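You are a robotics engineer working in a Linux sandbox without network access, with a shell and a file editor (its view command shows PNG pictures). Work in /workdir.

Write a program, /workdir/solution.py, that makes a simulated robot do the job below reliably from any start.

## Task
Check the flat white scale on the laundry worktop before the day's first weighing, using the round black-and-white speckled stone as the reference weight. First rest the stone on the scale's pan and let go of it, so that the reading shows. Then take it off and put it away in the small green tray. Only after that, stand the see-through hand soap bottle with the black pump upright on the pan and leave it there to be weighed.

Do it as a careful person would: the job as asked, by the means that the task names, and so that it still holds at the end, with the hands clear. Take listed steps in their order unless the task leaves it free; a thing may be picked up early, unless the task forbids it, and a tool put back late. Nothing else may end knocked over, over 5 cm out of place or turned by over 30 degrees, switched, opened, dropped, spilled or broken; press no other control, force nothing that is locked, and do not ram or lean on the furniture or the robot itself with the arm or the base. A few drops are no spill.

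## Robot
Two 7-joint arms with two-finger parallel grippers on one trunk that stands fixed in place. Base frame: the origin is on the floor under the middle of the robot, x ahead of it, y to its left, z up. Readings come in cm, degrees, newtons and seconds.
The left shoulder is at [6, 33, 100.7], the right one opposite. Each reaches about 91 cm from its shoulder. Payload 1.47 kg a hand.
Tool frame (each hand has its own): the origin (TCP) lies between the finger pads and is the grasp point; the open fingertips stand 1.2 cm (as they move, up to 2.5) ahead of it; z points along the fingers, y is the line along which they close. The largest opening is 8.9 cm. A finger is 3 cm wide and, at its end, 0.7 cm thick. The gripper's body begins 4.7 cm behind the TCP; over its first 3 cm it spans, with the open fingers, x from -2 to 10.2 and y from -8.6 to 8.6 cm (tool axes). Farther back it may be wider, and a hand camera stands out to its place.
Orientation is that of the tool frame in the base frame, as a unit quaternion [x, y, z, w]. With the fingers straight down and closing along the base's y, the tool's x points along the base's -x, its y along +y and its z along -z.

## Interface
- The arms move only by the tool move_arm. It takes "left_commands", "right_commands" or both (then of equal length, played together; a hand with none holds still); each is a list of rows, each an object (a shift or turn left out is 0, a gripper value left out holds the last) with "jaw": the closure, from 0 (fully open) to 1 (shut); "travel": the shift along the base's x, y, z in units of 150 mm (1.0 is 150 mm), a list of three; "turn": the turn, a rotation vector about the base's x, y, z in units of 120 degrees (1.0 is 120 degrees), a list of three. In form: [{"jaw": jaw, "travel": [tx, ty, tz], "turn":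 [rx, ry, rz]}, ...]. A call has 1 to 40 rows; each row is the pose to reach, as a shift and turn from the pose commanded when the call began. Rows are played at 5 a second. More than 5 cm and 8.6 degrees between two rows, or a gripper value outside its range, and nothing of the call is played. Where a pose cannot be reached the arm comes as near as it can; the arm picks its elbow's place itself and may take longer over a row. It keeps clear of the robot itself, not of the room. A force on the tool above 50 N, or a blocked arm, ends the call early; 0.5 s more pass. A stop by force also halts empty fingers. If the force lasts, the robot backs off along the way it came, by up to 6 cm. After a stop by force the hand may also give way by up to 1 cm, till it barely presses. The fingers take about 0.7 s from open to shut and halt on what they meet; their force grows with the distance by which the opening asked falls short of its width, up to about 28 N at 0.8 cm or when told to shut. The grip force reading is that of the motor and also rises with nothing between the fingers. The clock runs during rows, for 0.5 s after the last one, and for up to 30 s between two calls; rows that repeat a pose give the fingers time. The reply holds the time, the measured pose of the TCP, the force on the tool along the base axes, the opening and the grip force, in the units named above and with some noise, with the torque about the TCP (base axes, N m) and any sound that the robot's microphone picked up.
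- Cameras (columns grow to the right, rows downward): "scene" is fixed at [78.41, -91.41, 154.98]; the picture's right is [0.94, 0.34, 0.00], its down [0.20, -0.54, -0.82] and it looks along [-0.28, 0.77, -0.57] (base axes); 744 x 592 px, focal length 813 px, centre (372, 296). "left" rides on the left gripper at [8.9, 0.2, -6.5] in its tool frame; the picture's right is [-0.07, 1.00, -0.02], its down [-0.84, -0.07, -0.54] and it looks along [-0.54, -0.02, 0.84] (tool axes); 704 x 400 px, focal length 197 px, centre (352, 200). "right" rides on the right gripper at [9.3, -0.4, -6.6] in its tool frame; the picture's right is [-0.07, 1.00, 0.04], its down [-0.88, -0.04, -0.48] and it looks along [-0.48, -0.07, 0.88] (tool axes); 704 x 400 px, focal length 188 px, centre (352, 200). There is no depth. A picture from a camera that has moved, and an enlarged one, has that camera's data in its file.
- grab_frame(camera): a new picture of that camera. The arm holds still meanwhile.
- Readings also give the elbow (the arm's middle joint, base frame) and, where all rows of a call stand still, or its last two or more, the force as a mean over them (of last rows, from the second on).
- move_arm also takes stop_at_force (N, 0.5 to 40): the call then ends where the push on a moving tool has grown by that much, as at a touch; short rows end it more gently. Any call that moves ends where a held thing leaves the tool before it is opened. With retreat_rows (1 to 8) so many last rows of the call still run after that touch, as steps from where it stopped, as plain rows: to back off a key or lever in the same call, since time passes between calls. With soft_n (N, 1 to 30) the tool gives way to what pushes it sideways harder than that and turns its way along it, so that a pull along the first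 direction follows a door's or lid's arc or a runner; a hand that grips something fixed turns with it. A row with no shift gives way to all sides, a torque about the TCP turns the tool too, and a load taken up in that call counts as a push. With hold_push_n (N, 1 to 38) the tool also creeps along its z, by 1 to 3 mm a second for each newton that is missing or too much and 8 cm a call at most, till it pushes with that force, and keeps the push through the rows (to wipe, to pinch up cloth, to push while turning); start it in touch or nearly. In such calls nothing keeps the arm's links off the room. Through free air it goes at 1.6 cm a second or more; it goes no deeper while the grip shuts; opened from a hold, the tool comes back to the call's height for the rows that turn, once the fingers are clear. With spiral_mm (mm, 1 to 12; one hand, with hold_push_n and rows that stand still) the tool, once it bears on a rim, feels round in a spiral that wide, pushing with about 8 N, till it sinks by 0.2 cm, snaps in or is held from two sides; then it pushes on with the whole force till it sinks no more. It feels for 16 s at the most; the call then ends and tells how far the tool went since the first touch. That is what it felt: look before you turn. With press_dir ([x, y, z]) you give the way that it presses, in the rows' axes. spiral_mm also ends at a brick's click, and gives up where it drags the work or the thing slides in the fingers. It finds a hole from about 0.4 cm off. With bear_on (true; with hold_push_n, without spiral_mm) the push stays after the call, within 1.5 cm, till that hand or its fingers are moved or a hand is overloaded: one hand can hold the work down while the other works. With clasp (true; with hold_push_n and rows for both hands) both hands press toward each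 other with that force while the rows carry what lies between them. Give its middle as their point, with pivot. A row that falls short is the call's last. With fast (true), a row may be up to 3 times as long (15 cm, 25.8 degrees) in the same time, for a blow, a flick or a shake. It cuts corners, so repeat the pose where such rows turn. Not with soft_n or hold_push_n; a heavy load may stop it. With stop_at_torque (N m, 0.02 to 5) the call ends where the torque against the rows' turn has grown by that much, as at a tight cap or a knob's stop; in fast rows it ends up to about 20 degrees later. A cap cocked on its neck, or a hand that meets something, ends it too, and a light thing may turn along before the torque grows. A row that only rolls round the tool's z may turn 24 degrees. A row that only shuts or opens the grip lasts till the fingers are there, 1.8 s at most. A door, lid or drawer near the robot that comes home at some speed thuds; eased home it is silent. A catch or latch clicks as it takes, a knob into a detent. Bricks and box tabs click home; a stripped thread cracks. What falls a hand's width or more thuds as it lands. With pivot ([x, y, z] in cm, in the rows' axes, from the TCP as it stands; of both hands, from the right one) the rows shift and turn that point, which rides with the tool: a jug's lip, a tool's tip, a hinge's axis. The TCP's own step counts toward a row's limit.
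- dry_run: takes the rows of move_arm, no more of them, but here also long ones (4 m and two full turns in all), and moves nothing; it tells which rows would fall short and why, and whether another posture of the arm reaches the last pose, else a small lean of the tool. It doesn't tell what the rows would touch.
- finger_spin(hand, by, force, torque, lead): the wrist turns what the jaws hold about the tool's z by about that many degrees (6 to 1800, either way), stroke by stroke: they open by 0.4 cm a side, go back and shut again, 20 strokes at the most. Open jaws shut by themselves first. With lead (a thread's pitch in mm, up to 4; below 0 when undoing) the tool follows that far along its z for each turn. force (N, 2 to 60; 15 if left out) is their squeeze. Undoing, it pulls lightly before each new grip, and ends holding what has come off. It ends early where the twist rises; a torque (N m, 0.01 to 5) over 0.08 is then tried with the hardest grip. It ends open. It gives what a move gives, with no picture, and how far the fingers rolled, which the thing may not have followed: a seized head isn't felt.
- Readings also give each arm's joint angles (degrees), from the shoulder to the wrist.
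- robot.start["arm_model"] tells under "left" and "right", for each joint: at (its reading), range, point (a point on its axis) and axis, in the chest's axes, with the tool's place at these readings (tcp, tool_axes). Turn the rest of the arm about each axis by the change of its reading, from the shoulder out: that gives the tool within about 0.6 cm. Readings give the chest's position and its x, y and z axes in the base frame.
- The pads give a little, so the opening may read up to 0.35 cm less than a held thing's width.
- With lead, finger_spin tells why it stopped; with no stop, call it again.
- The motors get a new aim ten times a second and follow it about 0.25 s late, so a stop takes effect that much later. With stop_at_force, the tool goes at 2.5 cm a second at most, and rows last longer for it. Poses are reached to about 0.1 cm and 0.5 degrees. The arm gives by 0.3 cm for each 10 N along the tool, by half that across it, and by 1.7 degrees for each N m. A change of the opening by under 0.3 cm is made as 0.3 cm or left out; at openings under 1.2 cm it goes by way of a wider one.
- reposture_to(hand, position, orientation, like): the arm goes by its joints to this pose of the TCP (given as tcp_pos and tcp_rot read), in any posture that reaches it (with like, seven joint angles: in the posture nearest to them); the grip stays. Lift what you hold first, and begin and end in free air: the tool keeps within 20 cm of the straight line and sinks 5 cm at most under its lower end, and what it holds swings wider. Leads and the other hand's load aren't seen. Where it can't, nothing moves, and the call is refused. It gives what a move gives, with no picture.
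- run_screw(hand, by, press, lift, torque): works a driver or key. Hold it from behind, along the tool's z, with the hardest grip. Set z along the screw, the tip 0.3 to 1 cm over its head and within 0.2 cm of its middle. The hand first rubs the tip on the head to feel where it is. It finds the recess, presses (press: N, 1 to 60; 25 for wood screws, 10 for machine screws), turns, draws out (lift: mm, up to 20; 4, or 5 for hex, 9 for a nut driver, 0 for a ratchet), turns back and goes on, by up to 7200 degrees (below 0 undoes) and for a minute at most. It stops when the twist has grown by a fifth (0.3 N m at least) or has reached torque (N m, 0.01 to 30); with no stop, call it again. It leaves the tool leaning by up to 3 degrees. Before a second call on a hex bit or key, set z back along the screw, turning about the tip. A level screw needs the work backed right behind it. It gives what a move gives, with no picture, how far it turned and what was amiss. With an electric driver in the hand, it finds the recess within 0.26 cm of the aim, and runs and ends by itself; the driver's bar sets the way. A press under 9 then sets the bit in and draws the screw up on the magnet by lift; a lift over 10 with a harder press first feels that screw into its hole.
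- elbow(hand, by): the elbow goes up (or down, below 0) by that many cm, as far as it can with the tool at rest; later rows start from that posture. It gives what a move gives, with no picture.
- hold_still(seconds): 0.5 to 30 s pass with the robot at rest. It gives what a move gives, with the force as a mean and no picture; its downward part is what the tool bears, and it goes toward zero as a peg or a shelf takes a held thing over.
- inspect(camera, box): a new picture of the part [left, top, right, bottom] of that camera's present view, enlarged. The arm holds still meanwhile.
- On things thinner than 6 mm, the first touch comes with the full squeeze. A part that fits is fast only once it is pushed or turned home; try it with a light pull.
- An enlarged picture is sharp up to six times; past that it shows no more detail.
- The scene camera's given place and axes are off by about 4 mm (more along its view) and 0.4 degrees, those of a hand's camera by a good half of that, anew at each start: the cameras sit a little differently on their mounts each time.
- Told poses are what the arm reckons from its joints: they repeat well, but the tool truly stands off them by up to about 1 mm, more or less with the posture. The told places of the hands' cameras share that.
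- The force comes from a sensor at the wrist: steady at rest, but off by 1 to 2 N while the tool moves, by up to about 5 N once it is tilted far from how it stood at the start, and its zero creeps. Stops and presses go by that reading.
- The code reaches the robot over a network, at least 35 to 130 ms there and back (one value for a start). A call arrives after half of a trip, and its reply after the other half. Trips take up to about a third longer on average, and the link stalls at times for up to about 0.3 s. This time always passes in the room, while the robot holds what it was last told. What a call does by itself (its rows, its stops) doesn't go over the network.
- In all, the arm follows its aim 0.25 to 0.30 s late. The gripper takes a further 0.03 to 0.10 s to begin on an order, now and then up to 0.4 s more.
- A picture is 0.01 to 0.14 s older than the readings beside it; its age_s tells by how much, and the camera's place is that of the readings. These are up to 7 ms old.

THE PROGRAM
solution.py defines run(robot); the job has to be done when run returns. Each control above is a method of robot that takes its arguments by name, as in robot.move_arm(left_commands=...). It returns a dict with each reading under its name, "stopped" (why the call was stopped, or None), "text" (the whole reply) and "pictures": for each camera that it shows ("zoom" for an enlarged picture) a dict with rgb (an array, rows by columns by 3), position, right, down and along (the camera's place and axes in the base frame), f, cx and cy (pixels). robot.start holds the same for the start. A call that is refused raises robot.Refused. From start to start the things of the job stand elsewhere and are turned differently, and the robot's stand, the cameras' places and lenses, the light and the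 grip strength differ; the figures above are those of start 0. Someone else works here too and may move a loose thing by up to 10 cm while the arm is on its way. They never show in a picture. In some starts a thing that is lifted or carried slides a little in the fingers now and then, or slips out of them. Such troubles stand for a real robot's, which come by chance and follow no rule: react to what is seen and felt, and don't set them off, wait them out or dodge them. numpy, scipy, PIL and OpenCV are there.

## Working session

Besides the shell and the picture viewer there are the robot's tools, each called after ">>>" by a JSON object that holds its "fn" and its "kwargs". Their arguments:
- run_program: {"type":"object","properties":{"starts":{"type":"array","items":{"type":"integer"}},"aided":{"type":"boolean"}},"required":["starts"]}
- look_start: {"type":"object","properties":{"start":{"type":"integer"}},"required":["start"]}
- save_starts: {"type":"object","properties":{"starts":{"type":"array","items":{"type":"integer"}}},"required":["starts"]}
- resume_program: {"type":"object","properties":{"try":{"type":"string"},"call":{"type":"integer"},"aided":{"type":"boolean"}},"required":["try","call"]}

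Start 0 reads:
time: 0.0
left_tcp_pos: [32.1, 0.43, 120.68]
left_tcp_rot: [-0.001, 1.0, -0.001, 0.0]
left_contact_force: [0.0, 0.0, 0.0]
left_ft_torque: [0.0, 0.0, 0.0]
left_grip_width: 8.89
left_grasp_force: 0.1
left_joint angles: [39.6, -5.7, 10.6, 83.1, 1.1, 102.5, -129.5]
left_elbow: [7.09, 30.8, 130.39]
right_tcp_pos: [36.05, -39.21, 119.82]
right_tcp_rot: [0.0, 1.0, 0.0, 0.0]
right_contact_force: [0.0, 0.0, 0.0]
right_ft_torque: [0.0, 0.0, 0.0]
right_grip_width: 8.89
right_grasp_force: 0.0
right_joint angles: [-55.4, -31.9, 26.2, 103.2, 14.0, 105.6, 151.1]
right_elbow: [1.39, -22.21, 128.13]
chest position: [-0.0, 0.0, 100.7]
chest axes: [[1.0, 0.0, 0.0], [0.0, 1.0, 0.0], [0.0, 0.0, 1.0]]
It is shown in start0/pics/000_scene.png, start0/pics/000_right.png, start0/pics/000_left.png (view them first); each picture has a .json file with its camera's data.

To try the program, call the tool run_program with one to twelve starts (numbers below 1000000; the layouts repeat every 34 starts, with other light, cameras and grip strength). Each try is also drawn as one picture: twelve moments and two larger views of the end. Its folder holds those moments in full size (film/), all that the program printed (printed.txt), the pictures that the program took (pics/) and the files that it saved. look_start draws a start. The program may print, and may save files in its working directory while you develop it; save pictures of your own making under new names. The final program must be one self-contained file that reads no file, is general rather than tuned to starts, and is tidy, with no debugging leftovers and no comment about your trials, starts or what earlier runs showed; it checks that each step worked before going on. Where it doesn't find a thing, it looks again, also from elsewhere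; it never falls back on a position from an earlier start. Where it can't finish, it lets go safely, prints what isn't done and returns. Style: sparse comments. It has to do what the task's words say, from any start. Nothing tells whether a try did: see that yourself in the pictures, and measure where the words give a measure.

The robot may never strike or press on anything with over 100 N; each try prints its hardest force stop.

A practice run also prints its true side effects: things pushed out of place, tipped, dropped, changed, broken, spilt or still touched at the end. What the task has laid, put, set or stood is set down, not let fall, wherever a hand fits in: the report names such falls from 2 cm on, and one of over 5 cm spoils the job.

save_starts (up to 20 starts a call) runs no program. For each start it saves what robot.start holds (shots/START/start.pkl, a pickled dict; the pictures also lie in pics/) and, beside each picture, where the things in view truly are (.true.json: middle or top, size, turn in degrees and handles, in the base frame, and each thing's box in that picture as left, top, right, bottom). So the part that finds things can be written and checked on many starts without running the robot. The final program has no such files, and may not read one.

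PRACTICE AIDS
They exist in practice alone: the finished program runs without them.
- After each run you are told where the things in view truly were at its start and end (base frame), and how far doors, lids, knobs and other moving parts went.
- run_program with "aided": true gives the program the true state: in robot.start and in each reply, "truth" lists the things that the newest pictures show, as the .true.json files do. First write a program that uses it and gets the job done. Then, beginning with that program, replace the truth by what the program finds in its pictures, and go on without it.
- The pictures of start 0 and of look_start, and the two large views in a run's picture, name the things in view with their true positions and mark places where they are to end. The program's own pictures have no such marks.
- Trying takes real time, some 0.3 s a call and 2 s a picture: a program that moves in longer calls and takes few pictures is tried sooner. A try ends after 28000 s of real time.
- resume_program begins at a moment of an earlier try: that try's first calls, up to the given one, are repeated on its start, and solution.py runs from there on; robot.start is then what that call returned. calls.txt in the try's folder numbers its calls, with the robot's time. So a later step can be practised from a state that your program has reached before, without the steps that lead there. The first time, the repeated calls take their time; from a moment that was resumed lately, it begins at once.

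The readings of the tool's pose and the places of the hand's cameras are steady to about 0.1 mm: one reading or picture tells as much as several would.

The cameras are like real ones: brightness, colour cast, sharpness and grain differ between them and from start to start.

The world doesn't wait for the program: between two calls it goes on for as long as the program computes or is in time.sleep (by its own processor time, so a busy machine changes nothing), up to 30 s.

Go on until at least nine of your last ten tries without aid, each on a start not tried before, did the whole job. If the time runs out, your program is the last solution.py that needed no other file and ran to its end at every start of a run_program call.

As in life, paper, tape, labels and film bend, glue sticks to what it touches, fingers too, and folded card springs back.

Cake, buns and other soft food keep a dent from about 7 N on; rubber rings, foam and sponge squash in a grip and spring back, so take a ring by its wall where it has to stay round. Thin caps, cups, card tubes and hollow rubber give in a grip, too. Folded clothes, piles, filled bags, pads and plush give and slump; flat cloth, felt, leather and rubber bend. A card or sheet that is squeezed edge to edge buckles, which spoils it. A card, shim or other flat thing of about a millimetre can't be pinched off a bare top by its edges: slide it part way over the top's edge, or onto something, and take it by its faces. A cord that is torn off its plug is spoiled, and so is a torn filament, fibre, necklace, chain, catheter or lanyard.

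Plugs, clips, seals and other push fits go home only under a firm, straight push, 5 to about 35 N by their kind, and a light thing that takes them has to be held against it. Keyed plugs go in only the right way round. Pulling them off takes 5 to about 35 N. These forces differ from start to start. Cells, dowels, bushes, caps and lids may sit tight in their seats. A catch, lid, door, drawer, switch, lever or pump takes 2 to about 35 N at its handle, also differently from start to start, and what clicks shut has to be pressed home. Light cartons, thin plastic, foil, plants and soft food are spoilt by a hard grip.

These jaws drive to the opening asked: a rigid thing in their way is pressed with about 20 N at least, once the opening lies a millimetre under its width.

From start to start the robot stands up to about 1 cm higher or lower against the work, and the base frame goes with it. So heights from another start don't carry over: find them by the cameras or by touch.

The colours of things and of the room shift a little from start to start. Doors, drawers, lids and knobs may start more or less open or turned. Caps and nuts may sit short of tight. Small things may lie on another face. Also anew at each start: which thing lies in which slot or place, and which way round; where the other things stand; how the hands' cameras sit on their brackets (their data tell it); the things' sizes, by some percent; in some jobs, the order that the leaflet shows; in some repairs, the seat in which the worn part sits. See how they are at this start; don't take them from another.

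```bash
cd /workdir; ls -laR . | head -50; cat start0/pics/*.json; nproc; free -g; python3 -c "import cv2, scipy, numpy; print(cv2.__version__, scipy.__version__, numpy.__version__)"; pip list 2>/dev/null
```

```text
.:
total 16
drwxr-xr-x  4 agent agent 4096 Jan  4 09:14 .
drwxr-xr-x 22 root  root  4096 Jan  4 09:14 ..
drwxr-xr-x  2 agent agent 4096 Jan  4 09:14 pics
drwxr-xr-x  3 agent agent 4096 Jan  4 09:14 start0

./pics:
total 8
drwxr-xr-x 2 agent agent 4096 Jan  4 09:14 .
drwxr-xr-x 4 agent agent 4096 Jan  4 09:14 ..

./start0:
total 12
drwxr-xr-x 3 agent agent 4096 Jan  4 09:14 .
drwxr-xr-x 4 agent agent 4096 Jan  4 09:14 ..
drwxr-xr-x 2 agent agent 4096 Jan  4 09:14 pics

./start0/pics:
total 1516
drwxr-xr-x 2 agent agent   4096 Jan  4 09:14 .
drwxr-xr-x 3 agent agent   4096 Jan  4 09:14 ..
-rw-r--r-- 1 agent agent    196 Jan  1  1970 000_left.json
-rw-r--r-- 1 agent agent 433868 Jan  1  1970 000_left.png
-rw-r--r-- 1 agent agent    198 Jan  1  1970 000_right.json
-rw-r--r-- 1 agent agent 386837 Jan  1  1970 000_right.png
-rw-r--r-- 1 agent agent    193 Jan  1  1970 000_scene.json
-rw-r--r-- 1 agent agent 706930 Jan  1  1970 000_scene.png
{"position": [23.08, 0.56, 127.06], "right": [0.0705, 0.9972, 0.0243], "down": [0.8413, -0.0726, 0.5356], "along": [0.5358, -0.0174, -0.8441], "f": 196.8, "cx": 352.0, "cy": 200.0, "age_s": 0.033}{"position": [26.81, -39.61, 126.31], "right": [0.0718, 0.9967, -0.037], "down": [0.8768, -0.0453, 0.4789], "along": [0.4756, -0.0669, -0.8771], "f": 187.5, "cx": 352.0, "cy": 200.0, "age_s": 0.039}{"position": [78.41, -91.41, 154.98], "right": [0.9393, 0.3432, 0.0], "down": [0.196, -0.5363, -0.821], "along": [-0.2818, 0.7711, -0.571], "f": 813.2, "cx": 372.0, "cy": 296.0, "age_s": 0.097}2
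               total        used        free      shared  buff/cache   available
Mem:               3           0           3           0           0           3
Swap:              0           0           0
4.12.0 1.16.1 2.3.5
```

View /workdir/start0/pics/000_scene.png

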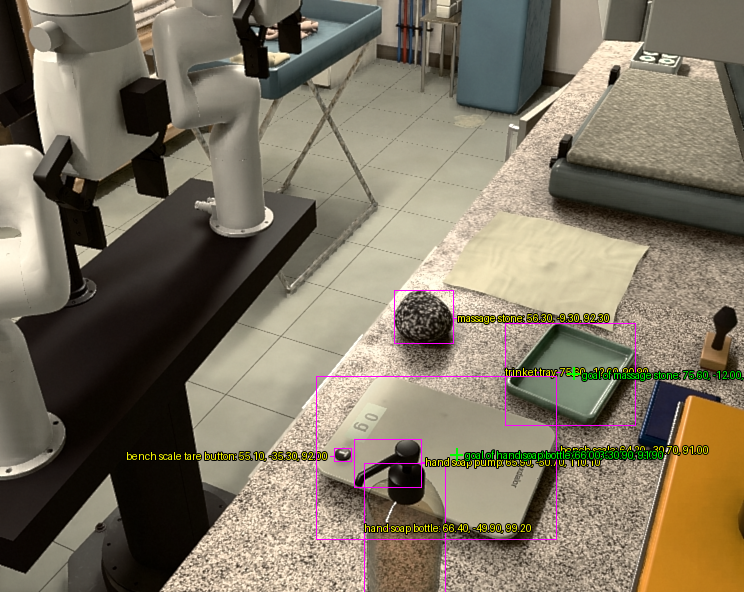

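View /workdir/start0/pics/000_right.png

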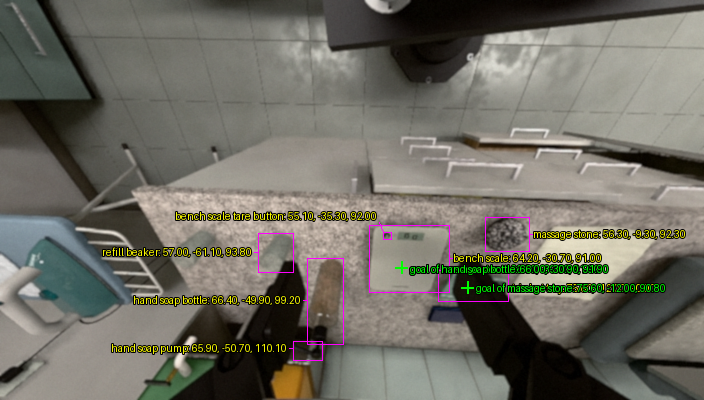

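View /workdir/start0/pics/000_left.png

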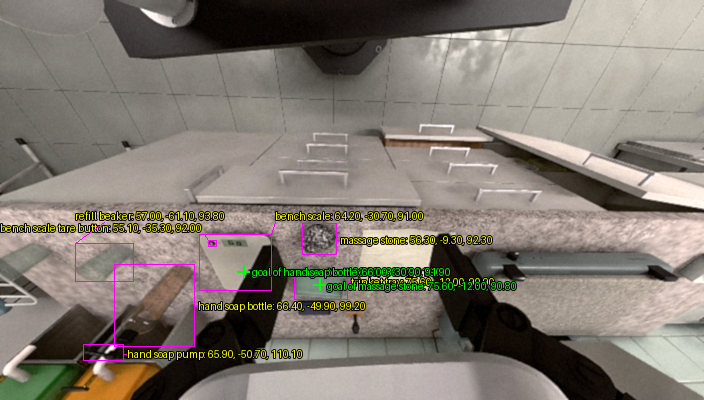

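>>> {"fn": "save_starts", "kwargs": {"starts": [0,1,2,3,4,5,6,7,8,9,10,11,12,13,14,15,16,17,18,19]}}

```text
shots/0: start.pkl, pics/000_scene.true.json, pics/000_right.true.json, pics/000_left.true.json
shots/1: start.pkl, pics/000_scene.true.json, pics/000_right.true.json, pics/000_left.true.json
shots/2: start.pkl, pics/000_scene.true.json, pics/000_right.true.json, pics/000_left.true.json
shots/3: start.pkl, pics/000_scene.true.json, pics/000_right.true.json, pics/000_left.true.json
shots/4: start.pkl, pics/000_scene.true.json, pics/000_right.true.json, pics/000_left.true.json
shots/5: start.pkl, pics/000_scene.true.json, pics/000_right.true.json, pics/000_left.true.json
shots/6: start.pkl, pics/000_scene.true.json, pics/000_right.true.json, pics/000_left.true.json
shots/7: start.pkl, pics/000_scene.true.json, pics/000_right.true.json, pics/000_left.true.json
shots/8: start.pkl, pics/000_scene.true.json, pics/000_right.true.json, pics/000_left.true.json
shots/9: start.pkl, pics/000_scene.true.json, pics/000_right.true.json, pics/000_left.true.json
shots/10: start.pkl, pics/000_scene.true.json, pics/000_right.true.json, pics/000_left.true.json
shots/11: start.pkl, pics/000_scene.true.json, pics/000_right.true.json, pics/000_left.true.json
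shots/12: start.pkl, pics/000_scene.true.json, pics/000_right.true.json, pics/000_left.true.json
shots/13: start.pkl, pics/000_scene.true.json, pics/000_right.true.json, pics/000_left.true.json
shots/14: start.pkl, pics/000_scene.true.json, pics/000_right.true.json, pics/000_left.true.json
shots/15: start.pkl, pics/000_scene.true.json, pics/000_right.true.json, pics/000_left.true.json
shots/16: start.pkl, pics/000_scene.true.json, pics/000_right.true.json, pics/000_left.true.json
shots/17: start.pkl, pics/000_scene.true.json, pics/000_right.true.json, pics/000_left.true.json
shots/18: start.pkl, pics/000_scene.true.json, pics/000_right.true.json, pics/000_left.true.json
shots/19: start.pkl, pics/000_scene.true.json, pics/000_right.true.json, pics/000_left.true.json
```

```bash
cd /workdir; ls shots/0 shots/0/pics; cat shots/0/pics/*.true.json; python3 -c "
import pickle
d=pickle.load(open('shots/0/start.pkl','rb'))
for k,v in d.items():
    if k=='pictures':
        for c,p in v.items(): print(c,{a:(b if a!='rgb' else b.shape) for a,b in p.items()})
    else: print(k,v)
"
```

```text
shots/0:
pics
start.pkl

shots/0/pics:
000_left.json
000_left.png
000_left.true.json
000_right.json
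000_right.png
000_right.true.json
000_scene.json
000_scene.png
000_scene.true.json
{"time_s": 0.0, "things": [{"name": "massage stone", "centre": [56.3, -9.3, 92.3], "size": [8.2, 7.7, 4.4], "yaw": -44.0, "tilt": 0, "foot_top_z": [90.1, 94.5], "box": [302, 223, 336, 254]}, {"name": "bench scale pan", "top": [66.0, -30.9, 91.9], "size": [14.6, 14.0], "yaw": -96.0}, {"name": "trinket tray", "centre": [75.6, -12.0, 90.9], "size": [15.0, 11.0, 1.6], "yaw": 76.0, "tilt": 0, "foot_top_z": [90.1, 91.7], "box": [294, 269, 347, 299]}, {"name": "hand soap bottle", "centre": [66.4, -49.9, 99.2], "size": [5.8, 5.8, 18.3], "yaw": -51.0, "tilt": 0, "foot_top_z": [90.1, 108.4], "box": [114, 264, 194, 346]}, {"name": "hand soap pump", "centre": [65.9, -50.7, 110.1], "handles": [[66.4, -49.9, 110.8]], "moves": "slides", "axis": [0.0, 0.0, -1.0], "now": -0.0, "shut_open": [0.0, 1.1], "box": [83, 344, 123, 360]}, {"name": "bench scale tare button", "centre": [55.1, -35.3, 92.0], "handles": [[55.1, -35.3, 92.1]], "moves": "slides", "axis": [0.0, 0.0, -1.0], "now": -0.0, "shut_open": [0.0, 0.2], "box": [208, 240, 216, 246]}, {"name": "refill beaker", "centre": [57.0, -61.1, 93.8], "size": [5.6, 5.5, 7.5], "yaw": 84.0, "tilt": 0, "foot_top_z": [90.1, 97.6], "box": [75, 243, 133, 281]}, {"name": "bench scale", "centre": [64.2, -30.7, 91.0], "size": [17.0, 22.0, 1.8], "yaw": -96.0, "tilt": 0, "foot_top_z": [90.1, 91.9], "box": [199, 234, 271, 290]}]}{"time_s": 0.0, "things": [{"name": "massage stone", "centre": [56.3, -9.3, 92.3], "size": [8.2, 7.7, 4.4], "yaw": -44.0, "tilt": 0, "foot_top_z": [90.1, 94.5], "box": [485, 217, 529, 251]}, {"name": "bench scale pan", "top": [66.0, -30.9, 91.9], "size": [14.6, 14.0], "yaw": -96.0}, {"name": "trinket tray", "centre": [75.6, -12.0, 90.9], "size": [15.0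, 11.0, 1.6], "yaw": 76.0, "tilt": 0, "foot_top_z": [90.1, 91.7], "box": [438, 270, 508, 301]}, {"name": "hand soap bottle", "centre": [66.4, -49.9, 99.2], "size": [5.8, 5.8, 18.3], "yaw": -51.0, "tilt": 0, "foot_top_z": [90.1, 108.4], "box": [307, 258, 343, 344]}, {"name": "hand soap pump", "centre": [65.9, -50.7, 110.1], "handles": [[66.4, -49.9, 110.8]], "moves": "slides", "axis": [0.0, 0.0, -1.0], "now": -0.0, "shut_open": [0.0, 1.1], "box": [293, 341, 322, 360]}, {"name": "bench scale tare button", "centre": [55.1, -35.3, 92.0], "handles": [[55.1, -35.3, 92.1]], "moves": "slides", "axis": [0.0, 0.0, -1.0], "now": -0.0, "shut_open": [0.0, 0.2], "box": [383, 232, 391, 239]}, {"name": "refill beaker", "centre": [57.0, -61.1, 93.8], "size": [5.6, 5.5, 7.5], "yaw": 84.0, "tilt": 0, "foot_top_z": [90.1, 97.6], "box": [258, 233, 293, 272]}, {"name": "bench scale", "centre": [64.2, -30.7, 91.0], "size": [17.0, 22.0, 1.8], "yaw": -96.0, "tilt": 0, "foot_top_z": [90.1, 91.9], "box": [369, 225, 449, 292]}]}{"time_s": 0.0, "things": [{"name": "massage stone", "centre": [56.3, -9.3, 92.3], "size": [8.2, 7.7, 4.4], "yaw": -44.0, "tilt": 0, "foot_top_z": [90.1, 94.5], "box": [394, 290, 453, 343]}, {"name": "bench scale pan", "top": [66.0, -30.9, 91.9], "size": [14.6, 14.0], "yaw": -96.0}, {"name": "trinket tray", "centre": [75.6, -12.0, 90.9], "size": [15.0, 11.0, 1.6], "yaw": 76.0, "tilt": 0, "foot_top_z": [90.1, 91.7], "box": [505, 323, 635, 425]}, {"name": "hand soap bottle", "centre": [66.4, -49.9, 99.2], "size": [5.8, 5.8, 18.3], "yaw": -51.0, "tilt": 0, "foot_top_z": [90.1, 108.4], "box": [364, 463, 445, 592]}, {"name": "hand soap pump", "centre": [65.9, -50.7, 110.1], "handles": [[66.4, -49.9, 110.8]], "moves": "slides", "axis": [0.0, 0.0, -1.0], "now": -0.0, "shut_open": [0.0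, 1.1], "box": [354, 439, 421, 487]}, {"name": "bench scale tare button", "centre": [55.1, -35.3, 92.0], "handles": [[55.1, -35.3, 92.1]], "moves": "slides", "axis": [0.0, 0.0, -1.0], "now": -0.0, "shut_open": [0.0, 0.2], "box": [334, 448, 351, 461]}, {"name": "refill beaker", "centre": [57.0, -61.1, 93.8], "size": [5.6, 5.5, 7.5], "yaw": 84.0, "tilt": 0, "foot_top_z": [90.1, 97.6]}, {"name": "bench scale", "centre": [64.2, -30.7, 91.0], "size": [17.0, 22.0, 1.8], "yaw": -96.0, "tilt": 0, "foot_top_z": [90.1, 91.9], "box": [316, 376, 556, 539]}]}stopped None
text time: 0.0
left_tcp_pos: [32.1, 0.43, 120.68]
left_tcp_rot: [-0.001, 1.0, -0.001, 0.0]
left_contact_force: [0.0, 0.0, 0.0]
left_ft_torque: [0.0, 0.0, 0.0]
left_grip_width: 8.89
left_grasp_force: 0.1
left_joint angles: [39.6, -5.7, 10.6, 83.1, 1.1, 102.5, -129.5]
left_elbow: [7.09, 30.8, 130.39]
right_tcp_pos: [36.05, -39.21, 119.82]
right_tcp_rot: [0.0, 1.0, 0.0, 0.0]
right_contact_force: [0.0, 0.0, 0.0]
right_ft_torque: [0.0, 0.0, 0.0]
right_grip_width: 8.89
right_grasp_force: 0.0
right_joint angles: [-55.4, -31.9, 26.2, 103.2, 14.0, 105.6, 151.1]
right_elbow: [1.39, -22.21, 128.13]
chest position: [-0.0, 0.0, 100.7]
chest axes: [[1.0, 0.0, 0.0], [0.0, 1.0, 0.0], [0.0, 0.0, 1.0]]
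time 0.0
left_tcp_pos [32.1, 0.43, 120.68]
left_tcp_rot [-0.001, 1.0, -0.001, 0.0]
left_contact_force [0.0, 0.0, 0.0]
left_ft_torque [0.0, 0.0, 0.0]
left_grip_width 8.89
left_grasp_force 0.1
left_joint angles [39.6, -5.7, 10.6, 83.1, 1.1, 102.5, -129.5]
left_elbow [7.09, 30.8, 130.39]
right_tcp_pos [36.05, -39.21, 119.82]
right_tcp_rot [0.0, 1.0, 0.0, 0.0]
right_contact_force [0.0, 0.0, 0.0]
right_ft_torque [0.0, 0.0, 0.0]
right_grip_width 8.89
right_grasp_force 0.0
right_joint angles [-55.4, -31.9, 26.2, 103.2, 14.0, 105.6, 151.1]
right_elbow [1.39, -22.21, 128.13]
chest position [-0.0, 0.0, 100.7]
chest axes [[1.0, 0.0, 0.0], [0.0, 1.0, 0.0], [0.0, 0.0, 1.0]]
scene {'position': array([ 78.41, -91.41, 154.98]), 'right': array([0.9393, 0.3432, 0.    ]), 'down': array([ 0.196 , -0.5363, -0.821 ]), 'along': array([-0.2818,  0.7711, -0.571 ]), 'f': 813.2, 'cx': 372.0, 'cy': 296.0, 'age_s': 0.097, 'rgb': (592, 744, 3)}
right {'position': array([ 26.81, -39.61, 126.31]), 'right': array([ 0.0718,  0.9967, -0.037 ]), 'down': array([ 0.8768, -0.0453,  0.4789]), 'along': array([ 0.4756, -0.0669, -0.8771]), 'f': 187.5, 'cx': 352.0, 'cy': 200.0, 'age_s': 0.039, 'rgb': (400, 704, 3)}
left {'position': array([ 23.08,   0.56, 127.06]), 'right': array([0.0705, 0.9972, 0.0243]), 'down': array([ 0.8413, -0.0726,  0.5356]), 'along': array([ 0.5358, -0.0174, -0.8441]), 'f': 196.8, 'cx': 352.0, 'cy': 200.0, 'age_s': 0.033, 'rgb': (400, 704, 3)}
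arm_model {'left': {'at': [39.57, -5.73, 10.57, 83.13, 1.12, 102.47, -129.54], 'range': [[-175.0, 175.0], [-116.0, 118.0], [-175.0, 175.0], [-3.0, 181.0], [-175.0, 175.0], [-95.0, 178.0], [-175.0, 175.0]], 'point': [[6.0, 33.0, 0.0], [6.0, 33.0, 0.0], [3.75, 34.86, 29.15], [7.09, 30.85, 29.67], [27.26, 6.31, 44.65], [27.26, 6.31, 44.65], [32.11, 0.45, 34.95]], 'axis': [[0.0, 0.0, -1.0], [0.637, 0.7708, 0.0], [0.0769, -0.0635, -0.995], [0.7669, 0.6415, 0.0183], [-0.6233, 0.7514, -0.2165], [0.7697, 0.6383, -0.0008], [0.0003, 0.0009, 1.0]], 'slides': [False, False, False, False, False, False, False], 'tcp': [32.1, 0.44, 19.97], 'tool_axes': [[-1.0, -0.0023, 0.0003], [-0.0023, 1.0, -0.0009], [-0.0003, -0.0009, -1.0]]}, 'right': {'at': [-55.42, -31.93, 26.23, 103.15, 14.04, 105.61, 151.08], 'range': [[-175.0, 175.0], [-116.0, 118.0], [-175.0, 175.0], [-3.0, 181.0], [-175.0, 175.0], [-95.0, 178.0], [-175.0, 175.0]], 'point': [[6.0, -33.0, 0.0], [6.0, -33.0, 0.0], [-2.8, -20.24, 24.87], [1.38, -22.22, 27.36], [29.41, -35.53, 43.81], [29.41, -35.53, 43.81], [36.06, -39.2, 34.11]], 'axis': [[0.0, 0.0, 1.0], [0.8233, 0.5676, 0.0], [-0.3002, 0.4354, 0.8487], [0.5256, 0.818, -0.2337], [0.8434, -0.4652, 0.2689], [0.483, 0.8756, -0.0001], [-0.0002, 0.0, -1.0]], 'slides': [False, False, False, False, False, False, False], 'tcp': [36.06, -39.2, 19.13], 'tool_axes': [[-1.0, -0.0006, 0.0002], [-0.0006, 1.0, 0.0], [-0.0002, 0.0, -1.0]]}}
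```

```bash
cd /workdir; mkdir -p dev; cat > dev/common.py <<'E'
import pickle, json, numpy as np, cv2, glob, os
def load(s):
    d=pickle.load(open(f'/workdir/shots/{s}/start.pkl','rb'))
    T={}
    for c in ('left','right','scene'):
        for t in json.load(open(f'/workdir/shots/{s}/pics/000_{c}.true.json'))['things']:
            T[t['name']]=t
    return d,T
def sheet(ims,cols,path,scale=1):
    h=max(i.shape[0] for i in ims); w=max(i.shape[1] for i in ims)
    rows=(len(ims)+cols-1)//cols
    S=np.zeros((rows*h,cols*w,3),np.uint8)
    for k,i in enumerate(ims):
        if i.ndim==2: i=np.dstack([i]*3)
        S[k//cols*h:k//cols*h+i.shape[0],k%cols*w:k%cols*w+i.shape[1]]=i
    if scale!=1: S=cv2.resize(S,None,fx=scale,fy=scale,interpolation=cv2.INTER_AREA if scale<1 else cv2.INTER_CUBIC)
    cv2.imwrite(path,S[...,::-1])
E
cd dev; python3 -c "
from common import *
for s in range(20):
    d,T=load(s)
    print(s,'L',d['left_tcp_pos'],'R',d['right_tcp_pos'],d['right_tcp_rot'],'cam',d['pictures']['scene']['position'],d['pictures']['scene']['f'],d['pictures']['scene']['rgb'].shape, d['pictures']['right']['f'])
    for n,t in T.items():
        print('    ',n,t.get('centre',t.get('top')),t.get('size'),t.get('yaw'),t.get('tilt'),t.get('foot_top_z'),t.get('handles',''))
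for k in range(0,20,4):
    pass
ims=[load(s)[0]['pictures']['scene']['rgb'] for s in range(20)]
sheet(ims[:9],3,'a.png',0.8); sheet(ims[9:18],3,'b.png',0.8)
"
```

```text
0 L [32.1, 0.43, 120.68] R [36.05, -39.21, 119.82] [0.0, 1.0, 0.0, 0.0] cam [ 78.41 -91.41 154.98] 813.2 (592, 744, 3) 187.5
     massage stone [56.3, -9.3, 92.3] [8.2, 7.7, 4.4] -44.0 0 [90.1, 94.5] 
     bench scale pan [66.0, -30.9, 91.9] [14.6, 14.0] -96.0 None None 
     trinket tray [75.6, -12.0, 90.9] [15.0, 11.0, 1.6] 76.0 0 [90.1, 91.7] 
     hand soap bottle [66.4, -49.9, 99.2] [5.8, 5.8, 18.3] -51.0 0 [90.1, 108.4] 
     hand soap pump [65.9, -50.7, 110.1] None None None None [[66.4, -49.9, 110.8]]
     bench scale tare button [55.1, -35.3, 92.0] None None None None [[55.1, -35.3, 92.1]]
     refill beaker [57.0, -61.1, 93.8] [5.6, 5.5, 7.5] 84.0 0 [90.1, 97.6] 
     bench scale [64.2, -30.7, 91.0] [17.0, 22.0, 1.8] -96.0 0 [90.1, 91.9] 
1 L [31.92, -2.67, 118.07] R [29.83, -44.25, 117.77] [0.001, 1.0, 0.0, -0.001] cam [-27.53 -93.1  159.26] 735.7 (592, 744, 3) 201.8
     massage stone [45.2, -36.8, 93.2] [8.2, 7.7, 4.4] 137.0 0 [90.9, 95.4] 
     bench scale pan [37.2, -67.2, 92.7] [14.6, 14.0] -128.0 None None 
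     trinket tray [60.2, -54.6, 91.7] [15.0, 11.0, 1.6] -139.0 0 [90.9, 92.5] 
     hand soap bottle [28.8, -84.4, 100.1] [5.8, 5.8, 18.3] 55.0 0 [90.9, 109.2] 
     bench scale tare button [25.6, -65.1, 92.9] None None None None [[25.6, -65.1, 93.0]]
     bench scale [35.8, -66.1, 91.8] [17.0, 22.0, 1.8] -128.0 0 [90.9, 92.7] 
     hand soap pump [29.7, -84.7, 111.0] None None None None [[28.8, -84.4, 111.6]]
     refill beaker [14.0, -74.0, 94.7] [5.6, 5.5, 7.5] 43.0 0 [90.9, 98.5] 
2 L [31.9, 2.65, 121.59] R [30.27, -34.94, 124.01] [-0.001, 1.0, 0.0, 0.001] cam [ 63.45  37.62 164.18] 679.7 (592, 744, 3) 204.0
     massage stone [62.3, -15.0, 93.0] [8.2, 7.7, 4.4] 44.0 0 [90.8, 95.3] 
     bench scale pan [71.7, -30.6, 92.6] [14.6, 14.0] -76.0 None None 
     trinket tray [74.5, -10.1, 91.6] [15.0, 11.0, 1.6] 108.0 0 [90.8, 92.4] 
     hand soap bottle [68.4, -53.4, 100.0] [5.8, 5.8, 18.3] -92.0 0 [90.8, 109.1] 
     hand soap pump [67.5, -53.7, 110.8] None None None None [[68.4, -53.4, 111.5]]
3 L [41.56, 51.42, 121.53] R [32.36, -22.07, 121.8] [0.0, 1.0, 0.0, 0.0] cam [ 59.86  87.65 159.1 ] 813.3 (592, 744, 3) 174.1
     massage stone [64.1, 0.5, 92.0] [8.2, 7.7, 4.4] 114.0 0 [89.8, 94.2] 
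     bench scale pan [72.8, -25.8, 91.6] [14.6, 14.0] -80.0 None None 
     trinket tray [79.2, -0.2, 90.6] [15.0, 11.0, 1.6] -62.0 0 [89.8, 91.4] 
     hand soap bottle [70.3, -49.6, 98.9] [5.8, 5.8, 18.3] 6.0 0 [89.8, 108.1] 
     press dial [62.9, 53.9, 93.3] None None None None [[62.8, 53.9, 93.3]]
     bench scale tare button [63.5, -33.0, 91.7] None None None None [[63.5, -33.0, 91.8]]
4 L [31.72, -4.68, 114.96] R [29.86, -42.97, 116.82] [0.001, 1.0, -0.001, 0.001] cam [ 66.78  13.53 162.15] 685.0 (592, 744, 3) 196.1
     massage stone [48.6, -33.7, 93.1] [8.2, 7.7, 4.4] 178.0 0 [90.9, 95.3] 
     bench scale pan [41.3, -53.8, 92.7] [14.6, 14.0] -139.0 None None 
     trinket tray [62.6, -38.1, 91.7] [15.0, 11.0, 1.6] -44.0 0 [90.9, 92.5] 
     hand soap bottle [37.7, -74.2, 100.0] [5.8, 5.8, 18.3] 132.0 0 [90.9, 109.2] 
     bench scale tare button [30.3, -49.6, 92.8] None None None None [[30.3, -49.6, 92.9]]
     bench scale [40.1, -52.5, 91.8] [17.0, 22.0, 1.8] -139.0 0 [90.9, 92.7] 
     hand soap pump [38.2, -73.3, 110.9] None None None None [[37.7, -74.2, 111.6]]
     refill beaker [25.8, -68.9, 94.6] [5.6, 5.5, 7.5] 17.0 0 [90.9, 98.4] 
5 L [37.75, 10.5, 123.35] R [35.49, -16.66, 116.33] [0.0, 1.0, 0.0, 0.0] cam [ 69.14 -79.49 165.84] 705.3 (592, 744, 3) 173.9
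     massage stone [53.8, 15.2, 92.6] [8.2, 7.7, 4.4] -28.0 0 [90.3, 94.8] 
     bench scale pan [70.0, -10.0, 92.1] [14.6, 14.0] -108.0 None None 
     trinket tray [71.7, 11.6, 91.1] [15.0, 11.0, 1.6] -176.0 0 [90.3, 91.9] 
     hand soap bottle [55.9, -45.9, 99.5] [5.8, 5.8, 18.3] -169.0 0 [90.3, 108.6] 
     bench scale tare button [58.5, -12.1, 92.2] None None None None [[58.5, -12.1, 92.4]]
     hand soap pump [55.5, -45.0, 110.4] None None None None [[55.9, -45.9, 111.0]]
     bench scale [68.3, -9.4, 91.2] [17.0, 22.0, 1.8] -108.0 0 [90.3, 92.1] 
     refill beaker [61.9, -40.1, 94.1] [5.6, 5.5, 7.5] 91.0 0 [90.3, 97.8] 
6 L [37.64, 10.83, 116.69] R [36.86, -13.4, 115.84] [0.003, 1.0, 0.001, 0.0] cam [ 80.53 -67.62 150.14] 793.8 (592, 744, 3) 172.3
     massage stone [50.0, 13.4, 92.3] [8.2, 7.7, 4.4] -3.0 0 [90.1, 94.5] 
     bench scale pan [65.6, -5.9, 91.9] [14.6, 14.0] -103.0 None None 
     trinket tray [71.5, 14.0, 90.9] [15.0, 11.0, 1.6] 121.0 0 [90.1, 91.7] 
     hand soap bottle [73.9, -26.3, 99.2] [5.8, 5.8, 18.3] 158.0 0 [90.1, 108.4] 
     bench scale tare button [54.2, -8.9, 92.0] None None None None [[54.2, -8.9, 92.1]]
     bench scale [63.8, -5.5, 91.0] [17.0, 22.0, 1.8] -103.0 0 [90.1, 91.9] 
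     hand soap pump [74.0, -25.3, 110.1] None None None None [[73.9, -26.3, 110.8]]
     refill beaker [60.6, -36.4, 93.8] [5.6, 5.5, 7.5] 92.0 0 [90.1, 97.6] 
7 L [38.14, 8.97, 118.36] R [34.06, -19.38, 116.35] [0.0, 1.0, 0.0, 0.0] cam [ 85.05 -88.02 172.14] 813.3 (592, 744, 3) 200.2
     massage stone [55.2, 15.0, 91.4] [8.2, 7.7, 4.4] -86.0 0 [89.1, 93.6] 
     bench scale pan [61.9, -10.7, 90.9] [14.6, 14.0] -99.0 None None 
     trinket tray [66.0, 10.8, 89.9] [15.0, 11.0, 1.6] 89.0 0 [89.1, 90.7] 
     hand soap bottle [53.2, -25.9, 98.3] [5.8, 5.8, 18.3] 180.0 0 [89.1, 107.4] 
     hand soap pump [52.9, -25.0, 109.2] None None None None [[53.2, -25.9, 109.8]]
     bench scale tare button [50.8, -14.6, 91.0] None None None None [[50.8, -14.6, 91.2]]
     bench scale [60.1, -10.5, 90.0] [17.0, 22.0, 1.8] -99.0 0 [89.1, 90.9] 
     refill beaker [59.6, -41.7, 92.9] [5.6, 5.5, 7.5] 89.0 0 [89.1, 96.7] 
8 L [32.05, -0.47, 119.99] R [30.97, -43.74, 115.75] [0.0, 1.0, 0.0, 0.0] cam [ -14.54 -104.48  184.06] 575.3 (592, 744, 3) 195.9
     massage stone [44.6, -57.1, 92.7] [8.2, 7.7, 4.4] 111.0 0 [90.5, 94.9] 
     bench scale pan [36.5, -72.7, 92.3] [14.6, 14.0] -122.0 None None 
     trinket tray [54.6, -45.5, 91.3] [15.0, 11.0, 1.6] -48.0 0 [90.5, 92.1] 
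     hand soap bottle [6.9, -90.9, 99.6] [5.8, 5.8, 18.3] 115.0 0 [90.5, 108.8] 
     bench scale tare button [24.8, -72.0, 92.4] None None None None [[24.8, -72.0, 92.5]]
     bench scale [35.0, -71.8, 91.4] [17.0, 22.0, 1.8] -122.0 0 [90.5, 92.3] 
     refill beaker [12.6, -77.7, 94.2] [5.6, 5.5, 7.5] 43.0 0 [90.5, 98.0] 
     folded duster [37.5, -53.0, 72.6] None None None None 
9 L [31.96, -2.3, 120.14] R [32.51, -44.68, 113.47] [-0.001, 1.0, -0.001, 0.0] cam [ 68.56  35.99 156.83] 747.6 (592, 744, 3) 201.5
     massage stone [56.9, -25.2, 91.4] [8.2, 7.7, 4.4] 148.0 0 [89.1, 93.6] 
     bench scale pan [74.7, -47.8, 90.9] [14.6, 14.0] -90.0 None None 
     trinket tray [71.0, -27.3, 89.9] [15.0, 11.0, 1.6] 77.0 0 [89.1, 90.7] 
     hand soap bottle [54.0, -81.8, 98.3] [5.8, 5.8, 18.3] 3.0 0 [89.1, 107.4] 
     bench scale tare button [64.3, -53.3, 91.0] None None None None [[64.3, -53.3, 91.2]]
     refill beaker [60.7, -69.1, 92.9] [5.6, 5.5, 7.5] 121.0 0 [89.1, 96.6] 
     hand soap pump [54.3, -82.7, 109.2] None None None None [[54.0, -81.8, 109.8]]
10 L [31.68, 4.58, 117.27] R [28.76, -26.62, 121.4] [0.0, 1.0, 0.002, 0.001] cam [ 21.49 -88.46 158.35] 735.5 (592, 744, 3) 164.4
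     massage stone [67.6, -10.2, 93.1] [8.2, 7.7, 4.4] -69.0 0 [90.9, 95.4] 
     bench scale pan [81.7, -25.7, 92.7] [14.6, 14.0] -102.0 None None 
     trinket tray [81.4, -5.6, 91.7] [15.0, 11.0, 1.6] 67.0 0 [90.9, 92.5] 
     hand soap bottle [93.3, -49.2, 100.1] [5.8, 5.8, 18.3] 13.0 0 [90.9, 109.2] 
11 L [32.05, -1.47, 120.15] R [35.73, -53.21, 115.44] [0.0, 1.0, 0.0, 0.0] cam [ 76.39 -14.73 182.97] 662.0 (592, 744, 3) 190.1
     massage stone [57.8, -58.9, 93.0] [8.2, 7.7, 4.4] -165.0 0 [90.8, 95.2] 
     bench scale pan [36.5, -68.4, 92.6] [14.6, 14.0] -134.0 None None 
     trinket tray [58.6, -41.2, 91.6] [15.0, 11.0, 1.6] 140.0 0 [90.8, 92.4] 
     hand soap bottle [25.6, -85.7, 99.9] [5.8, 5.8, 18.3] -142.0 1 [90.8, 109.1] 
     bench scale [35.2, -67.1, 91.7] [17.0, 22.0, 1.8] -134.0 0 [90.8, 92.6] 
     bench scale tare button [25.2, -65.1, 92.7] None None None None [[25.2, -65.1, 92.8]]
     hand soap pump [24.7, -85.1, 110.8] None None None None [[25.5, -85.6, 111.5]]
     shampoo canister tap [28.9, -89.2, 112.2] None None None None [[28.1, -90.1, 112.6]]
     ink pad [63.5, -69.7, 91.5] [11.0, 7.5, 1.4] 46.0 0 [90.8, 92.2] 
     folded duster [39.5, -48.6, 72.9] None None None None 
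12 L [32.07, -0.11, 120.78] R [28.16, -27.22, 118.32] [0.0, 1.0, 0.0, 0.0] cam [ 52.41  36.7  177.67] 540.9 (592, 744, 3) 162.4
     massage stone [54.7, 5.3, 93.1] [8.2, 7.7, 4.4] -103.0 0 [90.9, 95.4] 
     bench scale pan [66.9, -30.5, 92.7] [14.6, 14.0] -98.0 None None 
     trinket tray [75.6, 1.4, 91.7] [15.0, 11.0, 1.6] -54.0 0 [90.9, 92.5] 
     hand soap bottle [61.9, -68.5, 100.1] [5.8, 5.8, 18.3] -142.0 0 [90.9, 109.2] 
     bench scale tare button [55.8, -34.4, 92.8] None None None None [[55.8, -34.4, 93.0]]
     refill beaker [53.8, -46.9, 94.7] [5.6, 5.5, 7.5] 83.0 0 [90.9, 98.4] 
13 L [31.59, -5.23, 118.21] R [18.64, -71.01, 115.68] [0.0, 1.0, 0.0, 0.0] cam [ 74.53  19.85 202.28] 752.9 (592, 744, 3) 197.5
     massage stone [28.6, -49.9, 91.3] [8.2, 7.7, 4.4] -142.0 0 [89.1, 93.5] 
     bench scale pan [43.9, -63.0, 90.9] [14.6, 14.0] -134.0 None None 
     trinket tray [62.0, -37.3, 89.9] [15.0, 11.0, 1.6] 5.0 0 [89.1, 90.7] 
     hand soap bottle [22.1, -89.7, 98.2] [5.8, 5.8, 18.3] -62.0 0 [89.1, 107.4] 
     hand soap pump [21.5, -90.3, 109.1] None None None None [[22.1, -89.7, 109.8]]
     refill beaker [9.3, -85.9, 92.8] [5.6, 5.5, 7.5] 51.0 0 [89.1, 96.6] 
     shampoo canister tap [37.4, -84.6, 110.5] None None None None [[36.6, -85.6, 110.9]]
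     shower gel canister tap [24.8, -100.2, 110.5] None None None None [[24.0, -101.1, 110.9]]
     bench scale tare button [32.5, -59.8, 91.0] None None None None [[32.5, -59.8, 91.1]]
     bench scale [42.6, -61.7, 90.0] [17.0, 22.0, 1.8] -134.0 0 [89.1, 90.9] 
14 L [32.27, 46.11, 124.67] R [31.3, -23.56, 121.6] [0.0, 1.0, 0.0, 0.0] cam [ 60.4  -91.83 169.87] 661.1 (592, 744, 3) 199.3
     massage stone [66.0, 11.2, 92.9] [8.2, 7.7, 4.4] -128.0 0 [90.7, 95.1] 
     bench scale pan [70.9, -27.3, 92.5] [14.6, 14.0] -105.0 None None 
     trinket tray [71.7, -4.5, 91.5] [15.0, 11.0, 1.6] 63.0 0 [90.7, 92.3] 
     hand soap bottle [70.0, -55.4, 99.8] [5.8, 5.8, 18.3] 54.0 0 [90.7, 109.0] 
     bench scale tare button [59.4, -29.9, 92.6] None None None None [[59.4, -29.9, 92.7]]
     press dial [59.3, 56.2, 94.2] None None None None [[59.1, 56.2, 94.2]]
     refill beaker [58.1, -44.9, 94.4] [5.6, 5.5, 7.5] 88.0 0 [90.7, 98.2] 
15 L [31.96, -1.49, 119.09] R [18.65, -71.0, 116.76] [0.0, 1.0, -0.001, 0.0] cam [ -83.07 -107.86  186.56] 813.3 (592, 744, 3) 170.5
     massage stone [42.3, -74.1, 91.5] [8.2, 7.7, 4.4] 132.0 0 [89.2, 93.7] 
     bench scale pan [27.6, -84.0, 91.0] [14.6, 14.0] -149.0 None None 
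     trinket tray [60.3, -67.6, 90.0] [15.0, 11.0, 1.6] 149.0 0 [89.2, 90.8] 
     hand soap bottle [0.9, -99.3, 98.4] [5.8, 5.8, 18.3] 115.0 0 [89.2, 107.5] 
     bench scale tare button [17.6, -77.9, 91.1] None None None None [[17.6, -77.9, 91.3]]
     bench scale [26.7, -82.5, 90.1] [17.0, 22.0, 1.8] -149.0 0 [89.2, 91.0] 
     hand soap pump [1.6, -98.7, 109.3] None None None None [[0.9, -99.3, 109.9]]
     shampoo canister tap [8.6, -107.0, 110.7] None None None None [[7.7, -107.9, 111.0]]
     refill beaker [-5.2, -91.1, 93.0] [5.6, 5.5, 7.5] 44.0 0 [89.2, 96.7] 
16 L [31.94, -2.37, 113.95] R [35.43, -40.19, 123.32] [0.0, 1.0, 0.0, 0.0] cam [ -1.68 -97.66 157.  ] 813.3 (592, 744, 3) 168.9
     massage stone [51.2, -28.5, 91.5] [8.2, 7.7, 4.4] -131.0 0 [89.3, 93.7] 
     bench scale pan [41.3, -54.9, 91.1] [14.6, 14.0] -133.0 None None 
     trinket tray [60.1, -42.5, 90.1] [15.0, 11.0, 1.6] -124.0 0 [89.3, 90.9] 
     hand soap bottle [34.2, -70.9, 98.4] [5.8, 5.8, 18.3] 95.0 0 [89.3, 107.6] 
     hand soap pump [35.1, -70.6, 109.3] None None None None [[34.2, -70.9, 110.0]]
     bench scale tare button [29.9, -51.8, 91.2] None None None None [[29.9, -51.8, 91.3]]
     bench scale [39.9, -53.6, 90.2] [17.0, 22.0, 1.8] -133.0 0 [89.3, 91.1] 
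17 L [37.31, 11.85, 118.35] R [31.85, -22.65, 124.03] [0.0, 1.0, 0.0, 0.001] cam [ 66.6  -61.58 171.21] 684.6 (592, 744, 3) 166.2
     massage stone [53.4, 9.1, 93.0] [8.2, 7.7, 4.4] -64.0 0 [90.8, 95.3] 
     bench scale pan [66.7, -14.7, 92.6] [14.6, 14.0] -97.0 None None 
     trinket tray [71.3, 5.3, 91.6] [15.0, 11.0, 1.6] -161.0 0 [90.8, 92.4] 
     hand soap bottle [73.1, -31.4, 100.0] [5.8, 5.8, 18.3] 163.0 0 [90.8, 109.1] 
     bench scale tare button [55.7, -18.9, 92.7] None None None None [[55.7, -18.9, 92.9]]
     linen guest cloth [63.9, 30.4, 90.9] None None None None 
     hand soap pump [73.1, -30.5, 110.9] None None None None [[73.1, -31.4, 111.5]]
18 L [18.73, 70.97, 117.05] R [31.74, 4.3, 118.17] [0.001, 1.0, -0.001, -0.001] cam [ 80.86  96.61 170.04] 587.4 (592, 744, 3) 166.3
     massage stone [-1.4, 64.3, 92.8] [8.2, 7.7, 4.4] 129.0 0 [90.5, 95.0] 
     bench scale pan [37.8, 77.9, 92.3] [14.6, 14.0] -12.0 None None 
     trinket tray [15.4, 77.8, 91.3] [15.0, 11.0, 1.6] -123.0 0 [90.5, 92.1] 
     hand soap bottle [59.0, 78.1, 99.7] [5.8, 5.8, 18.3] -132.0 0 [90.5, 108.8] 
     bench scale [37.5, 76.1, 91.4] [17.0, 22.0, 1.8] -12.0 0 [90.5, 92.3] 
     bench scale tare button [41.1, 66.6, 92.4] None None None None [[41.1, 66.6, 92.6]]
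     shampoo canister tap [51.3, 87.8, 112.0] None None None None [[52.5, 87.9, 112.3]]
     ink pad [22.1, 99.2, 91.2] [11.0, 7.5, 1.4] 142.0 0 [90.5, 91.9] 
     check stamp [4.4, 97.2, 94.3] [6.0, 3.0, 7.5] 4.0 0 [90.5, 98.0] 
     hand soap pump [58.1, 78.5, 110.6] None None None None [[59.0, 78.1, 111.2]]
     refill beaker [53.6, 64.4, 94.3] [5.6, 5.5, 7.5] 139.0 0 [90.5, 98.1] 
19 L [33.86, 42.26, 120.94] R [37.21, -43.3, 115.52] [0.0, 1.0, 0.0, 0.0] cam [  36.35 -108.56  206.22] 813.3 (592, 744, 3) 189.8
     massage stone [65.8, -13.5, 92.2] [8.2, 7.7, 4.4] 72.0 0 [89.9, 94.4] 
     bench scale pan [78.3, -40.1, 91.7] [14.6, 14.0] -79.0 None None 
     trinket tray [78.3, -19.1, 90.7] [15.0, 11.0, 1.6] 93.0 0 [89.9, 91.5] 
     hand soap bottle [77.4, -59.7, 99.1] [5.8, 5.8, 18.3] 38.0 0 [89.9, 108.2] 
     bench scale tare button [69.1, -47.5, 91.8] None None None None [[69.1, -47.5, 92.0]]
     press dial [62.8, 36.6, 93.4] None None None None [[62.7, 36.6, 93.4]]
     refill beaker [65.8, -66.7, 93.7] [5.6, 5.5, 7.5] 36.0 0 [89.9, 97.5] 
     hand soap pump [78.2, -60.3, 110.0] None None None None [[77.4, -59.7, 110.6]]
```

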